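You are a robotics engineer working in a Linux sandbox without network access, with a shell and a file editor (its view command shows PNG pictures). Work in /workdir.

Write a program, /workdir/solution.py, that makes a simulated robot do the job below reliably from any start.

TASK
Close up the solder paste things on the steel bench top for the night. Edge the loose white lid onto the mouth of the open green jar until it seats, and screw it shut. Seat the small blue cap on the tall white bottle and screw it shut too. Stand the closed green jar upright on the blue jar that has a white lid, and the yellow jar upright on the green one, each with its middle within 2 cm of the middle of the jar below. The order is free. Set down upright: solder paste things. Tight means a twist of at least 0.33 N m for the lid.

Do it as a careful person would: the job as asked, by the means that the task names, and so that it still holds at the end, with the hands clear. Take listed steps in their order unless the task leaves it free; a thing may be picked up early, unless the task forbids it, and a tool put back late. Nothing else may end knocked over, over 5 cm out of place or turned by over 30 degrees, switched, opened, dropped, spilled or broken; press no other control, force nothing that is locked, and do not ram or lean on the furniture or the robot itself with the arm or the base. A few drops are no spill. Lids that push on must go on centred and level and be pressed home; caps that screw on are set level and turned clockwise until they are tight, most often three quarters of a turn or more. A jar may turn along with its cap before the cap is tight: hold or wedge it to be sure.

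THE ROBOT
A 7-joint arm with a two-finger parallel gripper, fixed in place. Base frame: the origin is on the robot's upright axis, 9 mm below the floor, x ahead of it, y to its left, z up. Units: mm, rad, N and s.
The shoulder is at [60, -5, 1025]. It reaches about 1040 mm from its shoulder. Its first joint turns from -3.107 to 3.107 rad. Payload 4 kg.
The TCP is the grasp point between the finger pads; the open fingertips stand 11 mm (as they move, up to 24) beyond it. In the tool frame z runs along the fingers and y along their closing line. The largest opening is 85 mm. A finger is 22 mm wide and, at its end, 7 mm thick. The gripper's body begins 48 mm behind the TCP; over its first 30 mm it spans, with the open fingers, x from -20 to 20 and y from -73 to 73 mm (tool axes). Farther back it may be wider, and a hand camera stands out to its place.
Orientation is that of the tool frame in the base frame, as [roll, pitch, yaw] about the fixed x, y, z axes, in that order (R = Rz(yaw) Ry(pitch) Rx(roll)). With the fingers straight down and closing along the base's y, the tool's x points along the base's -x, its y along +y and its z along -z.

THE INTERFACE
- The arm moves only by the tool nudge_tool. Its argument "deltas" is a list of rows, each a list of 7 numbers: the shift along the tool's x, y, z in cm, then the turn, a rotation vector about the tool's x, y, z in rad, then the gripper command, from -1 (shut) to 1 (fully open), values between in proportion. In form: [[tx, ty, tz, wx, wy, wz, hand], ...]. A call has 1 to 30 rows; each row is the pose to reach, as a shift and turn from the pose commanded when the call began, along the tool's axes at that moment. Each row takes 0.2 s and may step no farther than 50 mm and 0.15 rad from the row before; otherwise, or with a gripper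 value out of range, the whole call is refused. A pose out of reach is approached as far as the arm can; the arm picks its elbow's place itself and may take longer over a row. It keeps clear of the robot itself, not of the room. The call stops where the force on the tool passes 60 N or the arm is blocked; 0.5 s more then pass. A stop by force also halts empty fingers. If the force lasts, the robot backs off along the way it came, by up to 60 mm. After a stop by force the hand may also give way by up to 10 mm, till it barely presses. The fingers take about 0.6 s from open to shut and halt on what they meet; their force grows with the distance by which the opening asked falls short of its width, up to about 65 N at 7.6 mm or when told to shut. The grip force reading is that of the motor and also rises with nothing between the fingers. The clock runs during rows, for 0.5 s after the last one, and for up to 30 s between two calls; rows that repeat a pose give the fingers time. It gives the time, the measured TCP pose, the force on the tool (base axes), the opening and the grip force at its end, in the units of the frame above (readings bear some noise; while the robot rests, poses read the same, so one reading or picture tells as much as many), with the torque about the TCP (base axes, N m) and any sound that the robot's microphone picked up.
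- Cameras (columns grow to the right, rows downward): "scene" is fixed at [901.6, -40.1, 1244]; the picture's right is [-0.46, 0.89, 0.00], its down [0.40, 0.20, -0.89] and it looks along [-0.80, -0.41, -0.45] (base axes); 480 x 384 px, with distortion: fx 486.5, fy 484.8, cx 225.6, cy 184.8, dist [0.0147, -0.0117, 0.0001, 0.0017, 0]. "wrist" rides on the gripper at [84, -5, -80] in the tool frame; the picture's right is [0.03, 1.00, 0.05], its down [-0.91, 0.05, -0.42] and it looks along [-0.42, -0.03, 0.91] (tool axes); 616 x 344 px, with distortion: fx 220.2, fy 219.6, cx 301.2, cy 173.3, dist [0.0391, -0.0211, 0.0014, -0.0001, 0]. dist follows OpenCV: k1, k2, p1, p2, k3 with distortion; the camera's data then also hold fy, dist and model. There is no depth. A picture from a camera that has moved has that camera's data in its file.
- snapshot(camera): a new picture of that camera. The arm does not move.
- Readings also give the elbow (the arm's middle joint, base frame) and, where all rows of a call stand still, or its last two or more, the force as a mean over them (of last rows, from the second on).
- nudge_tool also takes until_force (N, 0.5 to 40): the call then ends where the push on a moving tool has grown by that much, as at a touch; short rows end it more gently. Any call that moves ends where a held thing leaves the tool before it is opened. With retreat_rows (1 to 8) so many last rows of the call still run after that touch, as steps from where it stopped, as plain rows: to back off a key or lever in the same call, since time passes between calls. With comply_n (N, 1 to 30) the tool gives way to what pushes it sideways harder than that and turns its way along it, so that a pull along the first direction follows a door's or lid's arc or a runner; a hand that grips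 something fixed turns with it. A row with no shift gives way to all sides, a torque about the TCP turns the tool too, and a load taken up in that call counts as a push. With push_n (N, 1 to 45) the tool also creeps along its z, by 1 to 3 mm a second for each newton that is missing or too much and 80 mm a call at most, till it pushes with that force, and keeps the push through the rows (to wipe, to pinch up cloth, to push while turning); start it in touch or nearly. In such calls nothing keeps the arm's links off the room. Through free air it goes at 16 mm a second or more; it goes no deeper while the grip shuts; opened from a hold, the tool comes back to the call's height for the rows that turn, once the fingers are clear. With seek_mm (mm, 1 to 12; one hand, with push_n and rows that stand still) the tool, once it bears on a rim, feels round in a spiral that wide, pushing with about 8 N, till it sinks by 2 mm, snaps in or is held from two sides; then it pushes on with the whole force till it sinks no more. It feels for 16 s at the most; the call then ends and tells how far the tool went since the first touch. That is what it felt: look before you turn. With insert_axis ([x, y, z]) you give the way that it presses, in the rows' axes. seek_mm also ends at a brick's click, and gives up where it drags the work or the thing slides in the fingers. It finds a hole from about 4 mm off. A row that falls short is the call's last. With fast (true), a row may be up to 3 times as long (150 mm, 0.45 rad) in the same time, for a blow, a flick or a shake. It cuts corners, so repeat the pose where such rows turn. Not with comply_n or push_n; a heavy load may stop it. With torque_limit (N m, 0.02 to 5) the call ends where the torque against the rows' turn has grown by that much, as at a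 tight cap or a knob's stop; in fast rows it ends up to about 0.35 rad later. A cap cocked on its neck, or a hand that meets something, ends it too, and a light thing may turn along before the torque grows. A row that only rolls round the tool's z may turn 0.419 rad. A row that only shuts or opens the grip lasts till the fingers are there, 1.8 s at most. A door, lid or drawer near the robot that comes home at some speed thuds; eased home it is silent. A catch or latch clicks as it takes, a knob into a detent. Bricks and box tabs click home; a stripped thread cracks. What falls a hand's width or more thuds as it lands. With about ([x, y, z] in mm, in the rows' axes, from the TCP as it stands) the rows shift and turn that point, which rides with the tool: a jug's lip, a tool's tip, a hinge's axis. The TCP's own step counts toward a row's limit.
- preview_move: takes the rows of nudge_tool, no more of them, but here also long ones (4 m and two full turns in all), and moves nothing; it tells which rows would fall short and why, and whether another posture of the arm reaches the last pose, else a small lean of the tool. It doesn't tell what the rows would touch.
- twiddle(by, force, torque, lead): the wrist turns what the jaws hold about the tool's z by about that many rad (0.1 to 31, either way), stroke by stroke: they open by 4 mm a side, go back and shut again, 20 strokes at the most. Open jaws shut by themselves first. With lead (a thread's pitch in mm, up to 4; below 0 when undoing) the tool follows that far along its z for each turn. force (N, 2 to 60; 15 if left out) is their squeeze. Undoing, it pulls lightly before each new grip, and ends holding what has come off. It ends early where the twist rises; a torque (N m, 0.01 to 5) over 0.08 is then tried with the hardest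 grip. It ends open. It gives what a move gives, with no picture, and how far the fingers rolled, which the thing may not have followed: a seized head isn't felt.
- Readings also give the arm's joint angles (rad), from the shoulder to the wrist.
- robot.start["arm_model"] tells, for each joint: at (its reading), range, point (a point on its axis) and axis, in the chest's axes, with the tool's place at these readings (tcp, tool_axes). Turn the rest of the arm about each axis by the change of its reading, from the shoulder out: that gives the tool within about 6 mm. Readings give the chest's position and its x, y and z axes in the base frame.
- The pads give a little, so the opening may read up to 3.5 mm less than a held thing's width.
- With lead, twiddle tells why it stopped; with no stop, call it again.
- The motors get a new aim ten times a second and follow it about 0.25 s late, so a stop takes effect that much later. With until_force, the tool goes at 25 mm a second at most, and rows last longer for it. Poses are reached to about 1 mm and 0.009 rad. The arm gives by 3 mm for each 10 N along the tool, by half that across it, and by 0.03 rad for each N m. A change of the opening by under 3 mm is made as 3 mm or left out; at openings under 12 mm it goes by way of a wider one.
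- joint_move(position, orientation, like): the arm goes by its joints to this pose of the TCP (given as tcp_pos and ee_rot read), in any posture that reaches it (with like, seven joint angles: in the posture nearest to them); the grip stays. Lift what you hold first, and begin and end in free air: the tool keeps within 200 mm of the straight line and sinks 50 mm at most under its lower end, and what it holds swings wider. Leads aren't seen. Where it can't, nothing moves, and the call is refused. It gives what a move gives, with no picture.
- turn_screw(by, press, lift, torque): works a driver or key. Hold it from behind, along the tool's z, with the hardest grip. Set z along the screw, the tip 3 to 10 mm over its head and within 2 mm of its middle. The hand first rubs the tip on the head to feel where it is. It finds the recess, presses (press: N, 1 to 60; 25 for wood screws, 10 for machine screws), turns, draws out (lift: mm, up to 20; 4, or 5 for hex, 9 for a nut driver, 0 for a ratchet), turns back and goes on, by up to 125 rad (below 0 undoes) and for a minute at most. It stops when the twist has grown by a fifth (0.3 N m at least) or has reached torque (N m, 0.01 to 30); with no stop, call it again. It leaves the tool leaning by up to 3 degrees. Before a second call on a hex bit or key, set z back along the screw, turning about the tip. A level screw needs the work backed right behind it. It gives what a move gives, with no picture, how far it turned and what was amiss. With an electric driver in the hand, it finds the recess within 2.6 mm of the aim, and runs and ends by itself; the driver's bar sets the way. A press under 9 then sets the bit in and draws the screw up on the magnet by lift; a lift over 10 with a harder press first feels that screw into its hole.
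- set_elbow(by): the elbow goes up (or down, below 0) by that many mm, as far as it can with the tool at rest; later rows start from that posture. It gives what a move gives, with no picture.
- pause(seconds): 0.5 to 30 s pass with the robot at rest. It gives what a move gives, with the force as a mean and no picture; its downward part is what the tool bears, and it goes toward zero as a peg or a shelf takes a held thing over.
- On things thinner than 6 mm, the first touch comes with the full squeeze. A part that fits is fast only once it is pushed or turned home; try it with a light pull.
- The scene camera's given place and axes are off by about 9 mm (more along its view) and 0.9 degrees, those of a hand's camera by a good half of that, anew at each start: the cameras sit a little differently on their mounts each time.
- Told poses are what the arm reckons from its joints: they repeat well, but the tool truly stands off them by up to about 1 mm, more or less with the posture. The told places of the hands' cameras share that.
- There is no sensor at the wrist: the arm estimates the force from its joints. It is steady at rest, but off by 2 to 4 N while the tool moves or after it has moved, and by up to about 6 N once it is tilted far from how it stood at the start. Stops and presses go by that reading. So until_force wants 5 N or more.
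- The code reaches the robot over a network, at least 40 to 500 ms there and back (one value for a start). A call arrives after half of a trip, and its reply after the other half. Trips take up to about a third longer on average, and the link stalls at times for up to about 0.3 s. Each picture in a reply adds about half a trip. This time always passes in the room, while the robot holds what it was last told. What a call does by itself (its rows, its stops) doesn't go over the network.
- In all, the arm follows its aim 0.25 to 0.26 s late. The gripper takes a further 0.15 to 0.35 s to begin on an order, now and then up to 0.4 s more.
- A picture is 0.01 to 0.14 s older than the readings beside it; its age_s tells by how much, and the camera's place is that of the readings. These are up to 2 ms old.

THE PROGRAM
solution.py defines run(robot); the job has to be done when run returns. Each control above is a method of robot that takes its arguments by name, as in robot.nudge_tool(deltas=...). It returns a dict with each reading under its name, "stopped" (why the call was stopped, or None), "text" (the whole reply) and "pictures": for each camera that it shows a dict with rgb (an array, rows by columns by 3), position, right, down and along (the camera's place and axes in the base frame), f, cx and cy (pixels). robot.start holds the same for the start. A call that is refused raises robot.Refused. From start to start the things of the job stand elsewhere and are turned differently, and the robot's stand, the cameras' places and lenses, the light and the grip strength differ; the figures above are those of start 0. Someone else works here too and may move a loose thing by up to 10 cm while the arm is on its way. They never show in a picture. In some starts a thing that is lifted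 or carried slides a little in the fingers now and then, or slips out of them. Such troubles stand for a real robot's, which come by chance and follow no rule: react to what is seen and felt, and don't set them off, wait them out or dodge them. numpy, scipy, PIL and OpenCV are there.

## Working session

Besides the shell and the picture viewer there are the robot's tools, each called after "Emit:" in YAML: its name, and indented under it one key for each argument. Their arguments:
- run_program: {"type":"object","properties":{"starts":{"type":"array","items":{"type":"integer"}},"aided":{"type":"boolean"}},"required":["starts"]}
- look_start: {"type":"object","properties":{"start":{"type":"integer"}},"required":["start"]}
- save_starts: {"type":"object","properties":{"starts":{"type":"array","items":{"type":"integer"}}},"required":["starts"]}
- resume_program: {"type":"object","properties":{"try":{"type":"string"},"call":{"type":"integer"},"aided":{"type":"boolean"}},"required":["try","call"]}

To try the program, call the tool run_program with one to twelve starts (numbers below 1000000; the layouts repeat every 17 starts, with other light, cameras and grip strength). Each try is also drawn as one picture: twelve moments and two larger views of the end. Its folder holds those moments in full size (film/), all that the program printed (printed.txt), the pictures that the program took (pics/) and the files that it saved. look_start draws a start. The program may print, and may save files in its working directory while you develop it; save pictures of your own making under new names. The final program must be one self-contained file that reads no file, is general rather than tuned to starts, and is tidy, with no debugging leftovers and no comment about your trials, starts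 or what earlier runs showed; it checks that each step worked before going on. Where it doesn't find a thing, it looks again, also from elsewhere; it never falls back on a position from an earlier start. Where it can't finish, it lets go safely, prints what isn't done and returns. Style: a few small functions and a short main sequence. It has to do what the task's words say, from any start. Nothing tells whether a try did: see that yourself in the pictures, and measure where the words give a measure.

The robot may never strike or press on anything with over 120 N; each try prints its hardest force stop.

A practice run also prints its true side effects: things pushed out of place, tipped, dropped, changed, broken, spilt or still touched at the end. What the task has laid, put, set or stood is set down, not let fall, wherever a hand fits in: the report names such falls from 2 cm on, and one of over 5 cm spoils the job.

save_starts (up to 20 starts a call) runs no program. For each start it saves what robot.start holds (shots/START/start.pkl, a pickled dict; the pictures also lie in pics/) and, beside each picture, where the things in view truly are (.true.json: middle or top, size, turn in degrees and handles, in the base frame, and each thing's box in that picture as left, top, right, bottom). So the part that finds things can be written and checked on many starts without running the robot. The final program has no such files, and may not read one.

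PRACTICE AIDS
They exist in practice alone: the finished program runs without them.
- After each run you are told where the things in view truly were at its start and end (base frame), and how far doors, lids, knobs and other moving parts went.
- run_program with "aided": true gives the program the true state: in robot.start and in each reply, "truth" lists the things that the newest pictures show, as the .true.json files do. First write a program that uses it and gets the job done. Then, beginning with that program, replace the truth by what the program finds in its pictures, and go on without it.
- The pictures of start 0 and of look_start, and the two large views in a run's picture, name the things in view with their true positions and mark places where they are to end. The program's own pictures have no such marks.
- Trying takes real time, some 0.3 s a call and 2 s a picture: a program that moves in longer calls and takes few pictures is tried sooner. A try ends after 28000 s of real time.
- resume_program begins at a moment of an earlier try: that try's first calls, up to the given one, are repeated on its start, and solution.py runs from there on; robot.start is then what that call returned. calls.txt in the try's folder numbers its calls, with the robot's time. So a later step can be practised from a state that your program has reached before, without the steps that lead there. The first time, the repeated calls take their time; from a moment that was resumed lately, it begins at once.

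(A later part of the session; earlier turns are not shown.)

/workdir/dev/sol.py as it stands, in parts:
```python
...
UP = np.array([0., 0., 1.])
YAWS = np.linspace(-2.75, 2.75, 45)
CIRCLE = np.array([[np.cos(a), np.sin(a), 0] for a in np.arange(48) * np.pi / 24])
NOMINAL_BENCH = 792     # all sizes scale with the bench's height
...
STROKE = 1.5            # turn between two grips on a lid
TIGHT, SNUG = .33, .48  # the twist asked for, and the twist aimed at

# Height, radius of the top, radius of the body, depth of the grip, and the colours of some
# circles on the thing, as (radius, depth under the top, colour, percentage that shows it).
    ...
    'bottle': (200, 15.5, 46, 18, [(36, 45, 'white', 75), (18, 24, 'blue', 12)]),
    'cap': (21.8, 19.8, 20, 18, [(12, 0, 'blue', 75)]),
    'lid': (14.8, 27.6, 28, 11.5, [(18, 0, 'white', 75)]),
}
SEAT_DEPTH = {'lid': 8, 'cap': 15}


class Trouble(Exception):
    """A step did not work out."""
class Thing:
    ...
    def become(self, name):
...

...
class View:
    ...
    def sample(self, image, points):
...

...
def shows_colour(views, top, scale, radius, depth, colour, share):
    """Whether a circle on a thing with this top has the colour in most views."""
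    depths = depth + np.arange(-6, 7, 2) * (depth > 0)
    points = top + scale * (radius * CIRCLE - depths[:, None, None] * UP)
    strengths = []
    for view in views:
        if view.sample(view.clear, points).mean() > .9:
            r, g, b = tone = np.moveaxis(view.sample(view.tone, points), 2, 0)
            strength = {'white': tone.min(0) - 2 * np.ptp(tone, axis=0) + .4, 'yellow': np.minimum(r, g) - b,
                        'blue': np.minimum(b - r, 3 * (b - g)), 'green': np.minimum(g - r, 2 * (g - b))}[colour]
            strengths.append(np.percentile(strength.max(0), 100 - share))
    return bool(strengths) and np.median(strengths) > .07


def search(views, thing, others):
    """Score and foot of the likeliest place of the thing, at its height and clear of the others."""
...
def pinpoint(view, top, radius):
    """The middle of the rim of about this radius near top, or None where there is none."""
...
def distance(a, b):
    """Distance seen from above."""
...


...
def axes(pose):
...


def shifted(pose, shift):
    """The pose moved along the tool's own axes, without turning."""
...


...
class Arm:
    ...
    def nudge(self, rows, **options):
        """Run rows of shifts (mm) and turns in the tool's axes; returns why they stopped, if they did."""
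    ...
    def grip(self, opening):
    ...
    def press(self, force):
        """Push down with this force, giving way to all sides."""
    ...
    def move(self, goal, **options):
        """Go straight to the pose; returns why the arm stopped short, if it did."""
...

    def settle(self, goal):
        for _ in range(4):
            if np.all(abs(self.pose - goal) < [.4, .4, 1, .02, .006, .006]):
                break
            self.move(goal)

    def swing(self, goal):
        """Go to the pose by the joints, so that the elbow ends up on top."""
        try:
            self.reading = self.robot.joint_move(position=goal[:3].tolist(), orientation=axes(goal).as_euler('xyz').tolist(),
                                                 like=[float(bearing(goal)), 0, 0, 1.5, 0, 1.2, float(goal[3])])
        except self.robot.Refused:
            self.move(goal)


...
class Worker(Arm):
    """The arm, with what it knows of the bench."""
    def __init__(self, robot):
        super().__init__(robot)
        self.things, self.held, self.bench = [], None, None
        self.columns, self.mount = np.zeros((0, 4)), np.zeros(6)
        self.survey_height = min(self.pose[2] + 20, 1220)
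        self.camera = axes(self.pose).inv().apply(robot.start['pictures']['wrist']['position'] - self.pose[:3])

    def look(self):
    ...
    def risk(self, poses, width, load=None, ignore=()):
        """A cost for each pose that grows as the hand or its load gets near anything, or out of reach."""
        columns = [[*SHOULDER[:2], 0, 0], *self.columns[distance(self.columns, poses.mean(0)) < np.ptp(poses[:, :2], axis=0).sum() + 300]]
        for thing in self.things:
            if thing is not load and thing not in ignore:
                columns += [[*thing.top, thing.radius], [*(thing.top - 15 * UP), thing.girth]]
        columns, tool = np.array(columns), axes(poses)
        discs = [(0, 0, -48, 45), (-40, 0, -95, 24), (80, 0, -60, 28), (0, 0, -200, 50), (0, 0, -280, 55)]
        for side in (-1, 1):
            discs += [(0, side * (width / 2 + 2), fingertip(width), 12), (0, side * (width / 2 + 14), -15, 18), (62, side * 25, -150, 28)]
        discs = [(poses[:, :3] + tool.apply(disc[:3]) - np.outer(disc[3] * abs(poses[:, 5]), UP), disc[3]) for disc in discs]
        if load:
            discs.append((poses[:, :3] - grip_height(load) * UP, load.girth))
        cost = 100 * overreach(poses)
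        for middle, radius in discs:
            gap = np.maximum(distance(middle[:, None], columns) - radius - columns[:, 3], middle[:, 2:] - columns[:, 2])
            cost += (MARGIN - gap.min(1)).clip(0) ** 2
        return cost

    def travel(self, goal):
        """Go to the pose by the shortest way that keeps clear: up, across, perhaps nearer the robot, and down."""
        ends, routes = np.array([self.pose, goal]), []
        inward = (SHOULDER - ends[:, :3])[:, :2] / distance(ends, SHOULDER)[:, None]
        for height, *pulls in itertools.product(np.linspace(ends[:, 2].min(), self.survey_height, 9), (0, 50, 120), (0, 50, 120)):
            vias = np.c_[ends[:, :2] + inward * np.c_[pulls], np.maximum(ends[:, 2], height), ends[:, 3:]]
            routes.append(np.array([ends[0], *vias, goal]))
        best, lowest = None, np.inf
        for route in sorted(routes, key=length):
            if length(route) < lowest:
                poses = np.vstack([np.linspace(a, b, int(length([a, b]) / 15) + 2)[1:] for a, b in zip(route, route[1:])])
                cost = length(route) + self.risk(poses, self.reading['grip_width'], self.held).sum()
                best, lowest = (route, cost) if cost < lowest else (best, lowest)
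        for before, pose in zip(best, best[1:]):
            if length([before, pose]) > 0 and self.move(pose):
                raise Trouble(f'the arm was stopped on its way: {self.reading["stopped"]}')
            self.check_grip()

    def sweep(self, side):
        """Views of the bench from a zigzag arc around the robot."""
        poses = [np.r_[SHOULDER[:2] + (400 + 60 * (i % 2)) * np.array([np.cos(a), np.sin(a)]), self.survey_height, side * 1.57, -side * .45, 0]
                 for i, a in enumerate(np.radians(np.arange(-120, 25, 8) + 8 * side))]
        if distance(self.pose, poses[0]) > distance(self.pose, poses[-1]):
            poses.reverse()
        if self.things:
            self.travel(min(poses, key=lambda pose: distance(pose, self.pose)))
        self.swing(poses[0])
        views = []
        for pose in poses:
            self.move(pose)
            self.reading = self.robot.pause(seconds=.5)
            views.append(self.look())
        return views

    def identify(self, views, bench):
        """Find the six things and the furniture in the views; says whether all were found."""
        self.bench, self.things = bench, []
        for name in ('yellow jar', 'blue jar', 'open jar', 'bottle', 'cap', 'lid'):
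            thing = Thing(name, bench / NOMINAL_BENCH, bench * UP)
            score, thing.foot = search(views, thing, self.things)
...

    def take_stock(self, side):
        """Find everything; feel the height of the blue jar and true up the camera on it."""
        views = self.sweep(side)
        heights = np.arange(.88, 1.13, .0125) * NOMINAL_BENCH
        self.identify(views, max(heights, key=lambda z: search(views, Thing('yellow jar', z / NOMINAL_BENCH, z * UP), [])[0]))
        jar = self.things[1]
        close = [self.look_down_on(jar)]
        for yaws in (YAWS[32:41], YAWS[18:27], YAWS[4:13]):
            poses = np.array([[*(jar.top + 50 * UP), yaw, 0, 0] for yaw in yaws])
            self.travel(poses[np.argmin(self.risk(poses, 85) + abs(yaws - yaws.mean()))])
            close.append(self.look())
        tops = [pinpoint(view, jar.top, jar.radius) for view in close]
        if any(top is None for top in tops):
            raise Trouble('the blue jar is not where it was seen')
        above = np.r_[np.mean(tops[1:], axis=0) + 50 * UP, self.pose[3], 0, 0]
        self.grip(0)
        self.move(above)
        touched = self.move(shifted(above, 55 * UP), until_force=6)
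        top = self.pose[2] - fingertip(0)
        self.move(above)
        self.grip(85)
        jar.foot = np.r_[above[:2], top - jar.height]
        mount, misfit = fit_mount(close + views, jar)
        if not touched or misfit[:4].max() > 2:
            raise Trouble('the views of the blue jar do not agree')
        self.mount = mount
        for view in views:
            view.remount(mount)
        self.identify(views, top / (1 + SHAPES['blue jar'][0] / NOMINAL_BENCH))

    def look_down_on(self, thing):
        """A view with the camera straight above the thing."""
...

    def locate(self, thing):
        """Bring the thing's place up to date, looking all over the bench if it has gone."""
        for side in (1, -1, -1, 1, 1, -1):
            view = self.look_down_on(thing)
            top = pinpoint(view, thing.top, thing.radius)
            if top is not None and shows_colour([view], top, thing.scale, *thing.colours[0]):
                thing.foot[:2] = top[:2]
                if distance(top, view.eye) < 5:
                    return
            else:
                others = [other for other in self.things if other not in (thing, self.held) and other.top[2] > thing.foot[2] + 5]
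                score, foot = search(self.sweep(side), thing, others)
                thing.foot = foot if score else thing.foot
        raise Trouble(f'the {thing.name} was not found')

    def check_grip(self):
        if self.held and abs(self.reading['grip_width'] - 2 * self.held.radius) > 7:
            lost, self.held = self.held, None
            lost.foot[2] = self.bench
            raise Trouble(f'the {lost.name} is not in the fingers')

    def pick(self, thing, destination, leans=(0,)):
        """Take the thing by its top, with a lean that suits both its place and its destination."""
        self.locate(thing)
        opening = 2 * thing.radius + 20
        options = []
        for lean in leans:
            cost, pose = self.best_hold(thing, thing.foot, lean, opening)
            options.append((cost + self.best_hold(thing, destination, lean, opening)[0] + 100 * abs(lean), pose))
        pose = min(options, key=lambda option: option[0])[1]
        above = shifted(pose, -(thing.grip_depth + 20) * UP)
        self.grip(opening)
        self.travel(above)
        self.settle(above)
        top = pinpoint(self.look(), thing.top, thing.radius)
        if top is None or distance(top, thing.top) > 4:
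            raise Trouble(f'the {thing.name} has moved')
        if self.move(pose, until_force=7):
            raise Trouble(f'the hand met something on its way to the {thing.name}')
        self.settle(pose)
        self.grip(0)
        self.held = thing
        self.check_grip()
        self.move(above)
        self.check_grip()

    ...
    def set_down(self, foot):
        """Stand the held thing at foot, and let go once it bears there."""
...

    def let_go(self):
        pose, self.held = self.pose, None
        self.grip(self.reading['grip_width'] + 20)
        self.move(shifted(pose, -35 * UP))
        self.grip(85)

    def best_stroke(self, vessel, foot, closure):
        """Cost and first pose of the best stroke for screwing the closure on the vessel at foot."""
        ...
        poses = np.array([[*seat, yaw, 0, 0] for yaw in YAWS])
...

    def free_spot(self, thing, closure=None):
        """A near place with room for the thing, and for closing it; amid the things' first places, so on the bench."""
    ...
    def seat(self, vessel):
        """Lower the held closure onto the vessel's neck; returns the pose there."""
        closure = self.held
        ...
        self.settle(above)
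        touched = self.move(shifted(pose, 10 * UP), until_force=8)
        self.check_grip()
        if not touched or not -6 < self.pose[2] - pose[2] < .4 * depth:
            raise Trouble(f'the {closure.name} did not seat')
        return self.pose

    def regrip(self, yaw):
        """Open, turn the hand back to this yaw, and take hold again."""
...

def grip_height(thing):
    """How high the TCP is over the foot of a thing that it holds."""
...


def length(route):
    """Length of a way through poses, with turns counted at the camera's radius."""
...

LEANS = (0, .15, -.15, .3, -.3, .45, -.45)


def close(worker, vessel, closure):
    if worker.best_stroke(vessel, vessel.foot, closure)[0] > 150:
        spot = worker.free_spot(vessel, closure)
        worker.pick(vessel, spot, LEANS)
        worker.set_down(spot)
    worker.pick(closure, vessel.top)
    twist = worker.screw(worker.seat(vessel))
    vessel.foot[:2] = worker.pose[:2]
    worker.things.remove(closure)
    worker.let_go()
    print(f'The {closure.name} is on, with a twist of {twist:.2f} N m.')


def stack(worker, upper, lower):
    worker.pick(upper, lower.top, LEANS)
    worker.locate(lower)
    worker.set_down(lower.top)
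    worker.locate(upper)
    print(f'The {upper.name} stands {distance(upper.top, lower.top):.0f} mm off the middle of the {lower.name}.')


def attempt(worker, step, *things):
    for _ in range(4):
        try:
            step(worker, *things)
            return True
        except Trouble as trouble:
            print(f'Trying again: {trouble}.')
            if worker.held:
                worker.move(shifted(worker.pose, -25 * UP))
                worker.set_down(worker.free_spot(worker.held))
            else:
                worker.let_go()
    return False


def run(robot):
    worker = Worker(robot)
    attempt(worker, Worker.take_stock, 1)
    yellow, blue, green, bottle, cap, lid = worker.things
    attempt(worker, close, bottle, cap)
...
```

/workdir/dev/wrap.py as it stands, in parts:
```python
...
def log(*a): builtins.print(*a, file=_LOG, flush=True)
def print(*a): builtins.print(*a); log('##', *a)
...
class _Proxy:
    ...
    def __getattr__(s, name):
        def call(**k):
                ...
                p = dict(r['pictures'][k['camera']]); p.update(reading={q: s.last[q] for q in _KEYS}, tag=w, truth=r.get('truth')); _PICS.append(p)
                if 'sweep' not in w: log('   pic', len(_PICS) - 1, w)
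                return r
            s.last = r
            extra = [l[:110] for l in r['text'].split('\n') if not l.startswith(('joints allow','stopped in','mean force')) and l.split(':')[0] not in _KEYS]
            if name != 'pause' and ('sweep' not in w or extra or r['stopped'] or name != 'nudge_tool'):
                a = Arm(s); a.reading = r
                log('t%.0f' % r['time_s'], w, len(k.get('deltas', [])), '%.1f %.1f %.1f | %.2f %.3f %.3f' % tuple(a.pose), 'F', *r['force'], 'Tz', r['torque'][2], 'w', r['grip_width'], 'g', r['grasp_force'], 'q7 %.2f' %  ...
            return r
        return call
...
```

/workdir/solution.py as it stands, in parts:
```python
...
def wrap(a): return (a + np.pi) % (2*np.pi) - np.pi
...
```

```bash
cd /workdir && cp dev/sol.py dev/sol_v1.py && python3 - <<'E'
s=open('dev/sol.py').read()
def rep(a,b,cnt=1):
    global s
    assert s.count(a)>=1,(a,)
    assert cnt!=1 or s.count(a)==1,(a,s.count(a))
    s=s.replace(a,b)
def between(a,b,new):
    global s
    i=s.index(a); j=s.index(b,i) if b else len(s)
    s=s[:i]+new+s[j:]
rep("TIGHT, SNUG = .33, .48  # the twist asked for, and the twist aimed at\n","TIGHT, SNUG = .33, .48  # the twist asked for, and the twist aimed at\nHARDEST_PUSH = 55\n")
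rep("CIRCLE =","LEANS = (0, .15, -.15, .3, -.3, .45, -.45)\nCIRCLE =")
rep("    'cap': (21.8","    'capped bottle': (204, 19.8, 46, 18, [(12, 0, 'blue', 75), (36, 49, 'white', 75)]),\n    'cap': (21.8")
rep("SEAT_DEPTH = {'lid': 8, 'cap': 15}\n","SEAT_DEPTH = {'lid': 8, 'cap': 15}\nCLOSED = {'open jar': 'green jar', 'bottle': 'capped bottle'}\n")
between("    strengths = []\n    for view in views:","    return bool(strengths)",'''    strengths = []
    for view in views:
        in_view = view.sample(view.clear, points).all(0)
        if in_view.mean() > .6:
            r, g, b = tone = np.moveaxis(view.sample(view.tone, points[:, in_view]), 2, 0)
            strength = {'white': tone.min(0) - 2 * np.ptp(tone, axis=0) + .4, 'yellow': np.minimum(r, g) - b,
                        'blue': np.minimum(b - r, 3 * (b - g)), 'green': np.minimum(g - r, 2 * (g - b))}[colour]
            strengths.append(np.percentile(strength.max(0), 100 - share))
''')
between("    def settle(self, goal):","    def swing(",'''    def settle(self, goal):
        """Correct what is left of the way to the pose."""
        for _ in range(3):
            if np.any(abs(self.pose - goal) > [.6, .6, 1, .03, .01, .01]):
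                self.move(goal)
        if np.linalg.norm((self.pose - goal)[:3]) > 4:
            raise Trouble('a place is out of reach')

''')
rep("        self.survey_height =","        self.sides = itertools.cycle((1, -1))\n        self.survey_height =")
rep('''        discs = [(poses[:, :3] + tool.apply(disc[:3]) - np.outer(disc[3] * abs(poses[:, 5]), UP), disc[3]) for disc in discs]
        if load:
            discs.append((poses[:, :3] - grip_height(load) * UP, load.girth))
''','''        if load:
            discs.append((*load.hang, load.girth))
        discs = [(poses[:, :3] + tool.apply(disc[:3]) - np.outer(disc[3] * abs(poses[:, 5]), UP), disc[3]) for disc in discs]
''')
rep('''            if length([before, pose]) > 0 and self.move(pose):
''','''            guard = {'until_force': 12} if pose[2] < before[2] - 5 and distance(pose, before) < 125 else {}
            if length([before, pose]) > 0 and self.move(pose, **guard):
''')
rep('''    def sweep(self, side):
        """Views of the bench from a zigzag arc around the robot."""
''','''    def sweep(self):
        """Views of the bench from a zigzag arc around the robot, with the hand the other way round each time."""
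        side = next(self.sides)
''')
rep("def take_stock(self, side):","def take_stock(self):")
rep("        views = self.sweep(side)\n","        views = self.sweep()\n")
between("    def locate(self, thing):","    def check_grip",'''    def look_around(self):
        """Find all loose things anew."""
        views = self.sweep()
        found = []
        for thing in self.things:
            score, foot = search(views, thing, found) if thing is not self.held else (0, None)
            if score:
                thing.foot = foot
                found.append(thing)

    def locate(self, thing):
        """Bring the thing's place up to date, looking all over the bench if it has gone."""
        for _ in range(5):
            view = self.look_down_on(thing)
            top = pinpoint(view, thing.top, thing.radius)
            if top is None or not shows_colour([view], top, thing.scale, *thing.colours[0]):
                self.look_around()
                continue
            thing.foot[:2] = top[:2]
            if distance(top, view.eye) < 8:
                return
        raise Trouble(f'the {thing.name} was not found')

''')
rep("        self.held = thing\n","        self.held, thing.hang = thing, axes(pose).inv().apply(thing.foot - pose[:3])\n")
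rep("if self.move(pose, until_force=7):","if self.move(pose, until_force=8):")
rep('''        self.move(above)
        self.check_grip()

    def best_hold''','''        self.look()
        self.move(above)
        self.look()
        self.check_grip()

    def best_hold''')
rep('''        self.settle(above)
        touched = self.move(shifted(pose, 8 * UP), until_force=7)
''','''        self.settle(above)
        self.look()
        touched = self.move(shifted(pose, 10 * UP), until_force=8)
        self.look()
''')
between("    def let_go(self):","    def best_stroke",'''    def let_go(self):
        self.held = None
        self.grip(self.reading['grip_width'] + 20)
        self.move(shifted(self.pose, -38 * UP))
        self.grip(85)

''')
rep('''        touched = self.move(shifted(pose, 10 * UP), until_force=8)
        self.check_grip()
        if not touched or not -6''','''        self.look()
        touched = self.move(shifted(pose, 10 * UP), until_force=8)
        if touched and self.pose[2] - pose[2] > .4 * depth:
            self.nudge(np.zeros((4, 6)), push_n=12, seek_mm=4)
        self.look()
        self.check_grip()
        print('seat', self.pose[2] - pose[2])
        if not touched or not -6''')
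between("        return self.pose\n\n    def regrip","def grip_height",'''        return np.r_[self.pose[:3] - UP, pose[3:]]

    def regrip(self, seated):
        """Take a new hold with the hand turned back; returns the torque that the empty hand reads."""
        self.press(8)
        pose = np.r_[self.pose[:2], seated[2:]]
        self.grip(2 * self.held.radius + 14)
        self.move(shifted(pose, -4 * UP))
        self.settle(pose)
        idle = [self.robot.pause(seconds=.5)['torque'][2] for _ in range(4)]
        self.grip(0)
        self.check_grip()
        return np.mean(idle)

    def stroke(self, by):
        """Turn the held closure under a light push; returns how far it sank."""
        self.press(22)
        level = self.pose[2]
        self.nudge(np.outer(np.arange(1, 9) / 8, [0, 0, 0, 0, 0, by]), push_n=22, torque_limit=.6)
        return level - self.pose[2]

    def twist_under(self, push, seated):
        """Turn on under this push, till the vessel turns along; returns the twist that this takes."""
        idle = self.regrip(seated)
        self.press(min(push, 45))
        torques = []
        for turn in (0, 0, .14, .14, .14, .03, .03, .03, .03):
            sink = np.clip(.33 * (push - self.reading['force'][2]), -2, 3 * (self.pose[2] > seated[2] - 4))
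            self.nudge([[0, 0, sink, 0, 0, turn]])
            torques.append(self.reading['torque'][2])
        print('twist', push, idle, np.mean(torques[-5:]) - idle)
        self.look()
        return np.mean(torques[-5:]) - idle

    def screw(self, seated):
        """Screw the held closure down from the pose where it seated; returns the twist reached.

        The push clamps the vessel to the bench, so it is raised until the vessel stands the twist."""
        sunk = 0
        for _ in range(3):
            self.regrip(seated)
            sunk += self.stroke(STROKE)
        print('sunk', sunk)
        push, twists = 28, []
        for _ in range(5):
            twists.append(self.twist_under(push, seated))
            if twists[-1] > (SNUG if push < HARDEST_PUSH else TIGHT + .05):
                break
            push = min(HARDEST_PUSH, push + 15, 1.2 * push * SNUG / max(twists[-1], .1))
        return max(twists)


''')
between("LEANS = (0, .15, -.15, .3, -.3, .45, -.45)\n\n\ndef close",None,'''def close(worker, vessel, closure):
    if worker.best_stroke(vessel, vessel.foot, closure)[0] > 150:
        print('relocate', worker.best_stroke(vessel, vessel.foot, closure))
        spot = worker.free_spot(vessel, closure)
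        worker.pick(vessel, spot, LEANS)
        worker.set_down(spot)
    worker.pick(closure, vessel.top)
    twist = worker.screw(worker.seat(vessel))
    worker.press(8)
    if twist < TIGHT / 2:
        raise Trouble(f'the {closure.name} turns without getting tight')
    vessel.foot[:2] = worker.pose[:2]
    vessel.become(CLOSED[vessel.name])
    worker.things.remove(closure)
    worker.let_go()
    print(f'The {closure.name} is screwed on with about {twist:.2f} N m' + (', which may be too little.' if twist < TIGHT else '.'))


def stack(worker, upper, lower):
    worker.pick(upper, lower.top, LEANS)
    worker.locate(lower)
    worker.set_down(lower.top)
    worker.locate(upper)
    offset = distance(upper.top, lower.top)
    if offset > 10:
        raise Trouble(f'the {upper.name} stands {offset:.0f} mm off the middle')
    worker.things.remove(lower)
    print(f'The {upper.name} stands on the {lower.name}, {offset:.0f} mm off its middle.')


def attempt(worker, step, *things):
    """Do a step, freeing the hand and starting over after trouble; says whether it got done."""
    for _ in range(5):
        try:
            step(worker, *things)
            return True
        except (Trouble, worker.robot.Refused) as trouble:
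            print(f'Trouble: {trouble}.')
            free_hand(worker)
    return False


def free_hand(worker):
    """Put down whatever is held, on a free spot if one can be reached, else where the hand is."""
    try:
        if worker.held:
            worker.move(shifted(worker.pose, -30 * UP))
            worker.set_down(worker.free_spot(worker.held))
            return
    except Trouble:
        if worker.held:
            worker.move(np.r_[worker.pose[:2], worker.bench, worker.pose[3:]], until_force=8)
            worker.held.foot = worker.pose[:3] - grip_height(worker.held) * UP
    worker.let_go()


def run(robot):
    worker = Worker(robot)
    capped = closed = on_blue = on_green = False
    if attempt(worker, Worker.take_stock):
        yellow, blue, green, bottle, cap, lid = worker.things
        capped = attempt(worker, close, bottle, cap)
        closed = attempt(worker, close, green, lid)
        on_blue = closed and attempt(worker, stack, green, blue)
        on_green = on_blue and attempt(worker, stack, yellow, green)
    worker.move(shifted(worker.pose, -50 * UP))
    for job, done in (('capping the bottle', capped), ('closing the green jar', closed),
                      ('green jar on the blue one', on_blue), ('yellow jar on the green one', on_green)):
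        if not done:
            print(f'Not done: {job}.')
''')
open('dev/sol.py','w').write(s)

w=open('dev/wrap.py').read()
w=w.replace("""                if 'sweep' not in w: log('   pic', len(_PICS) - 1, w)
""","""                if 'sweep' not in w: log('   pic', len(_PICS) - 1, w)
                for t in r.get('truth') or []:
                    if t['name'] in ('lid', 'solder paste jar', 'alcohol bottle'):
                        c = np.array(t['centre']); seen = _W.setdefault('seen', [])
                        if all(np.linalg.norm(c - q) > 2.5 for q in seen):
                            seen.append(c); rel = Rotation.from_euler('xyz', s.last['ee_rot']).inv().apply(c - s.last['tcp_pos'])
                            if len(_PICS) > 19: log('   TRUE', len(_PICS) - 1, t['name'][-6:], c, 'tilt', t['tilt'], 'rel', rel.round(1))
""")
open('dev/wrap.py','w').write(w)
E
cat dev/sol.py dev/wrap.py > solution.py; python3 -m pyflakes dev/sol.py 2>&1 | head; python3 -c "
import sys; sys.path.insert(0,'dev'); import sol"; cat dev/t_off.py
```

```text
python3.13: No module named pyflakes
import sys,pickle,time; sys.path.insert(0,'dev')
from sol import *
np.set_printoptions(suppress=True,precision=2,linewidth=200)
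class R: pass
def pose_of(p):
    r=R(); r.start=p.get('reading') or dict(tcp_pos=p['tcp'],ee_rot=Rotation.from_matrix(p['R']).as_euler('xyz')); return Arm(r).pose
if __name__=='__main__':
  for st in (1,8):
    P=pickle.load(open(f'runs/012_start{st}/pics.pkl','rb')); t=time.time()
    V=[View(p,pose_of(p),np.zeros(6)) for p in P]; L=P[-1]['L']; print(pose_of(P[3]),L['green'][2])
    hs=np.arange(.88,1.13,.0125)*792
    sc=[search(V,Thing('yellow jar',z/792,z*UP),[])[0] for z in hs]; print(np.array(sc),time.time()-t); z=hs[np.argmax(sc)]
    T=[]
    for n in ('yellow jar', 'blue jar', 'open jar', 'bottle', 'cap', 'lid'):
        th=Thing(n,z/792,z*UP); s,th.foot=search(V,th,T); T.append(th); print(n,s,th.foot)
    print(len(furniture(V,T,z)),time.time()-t)
```

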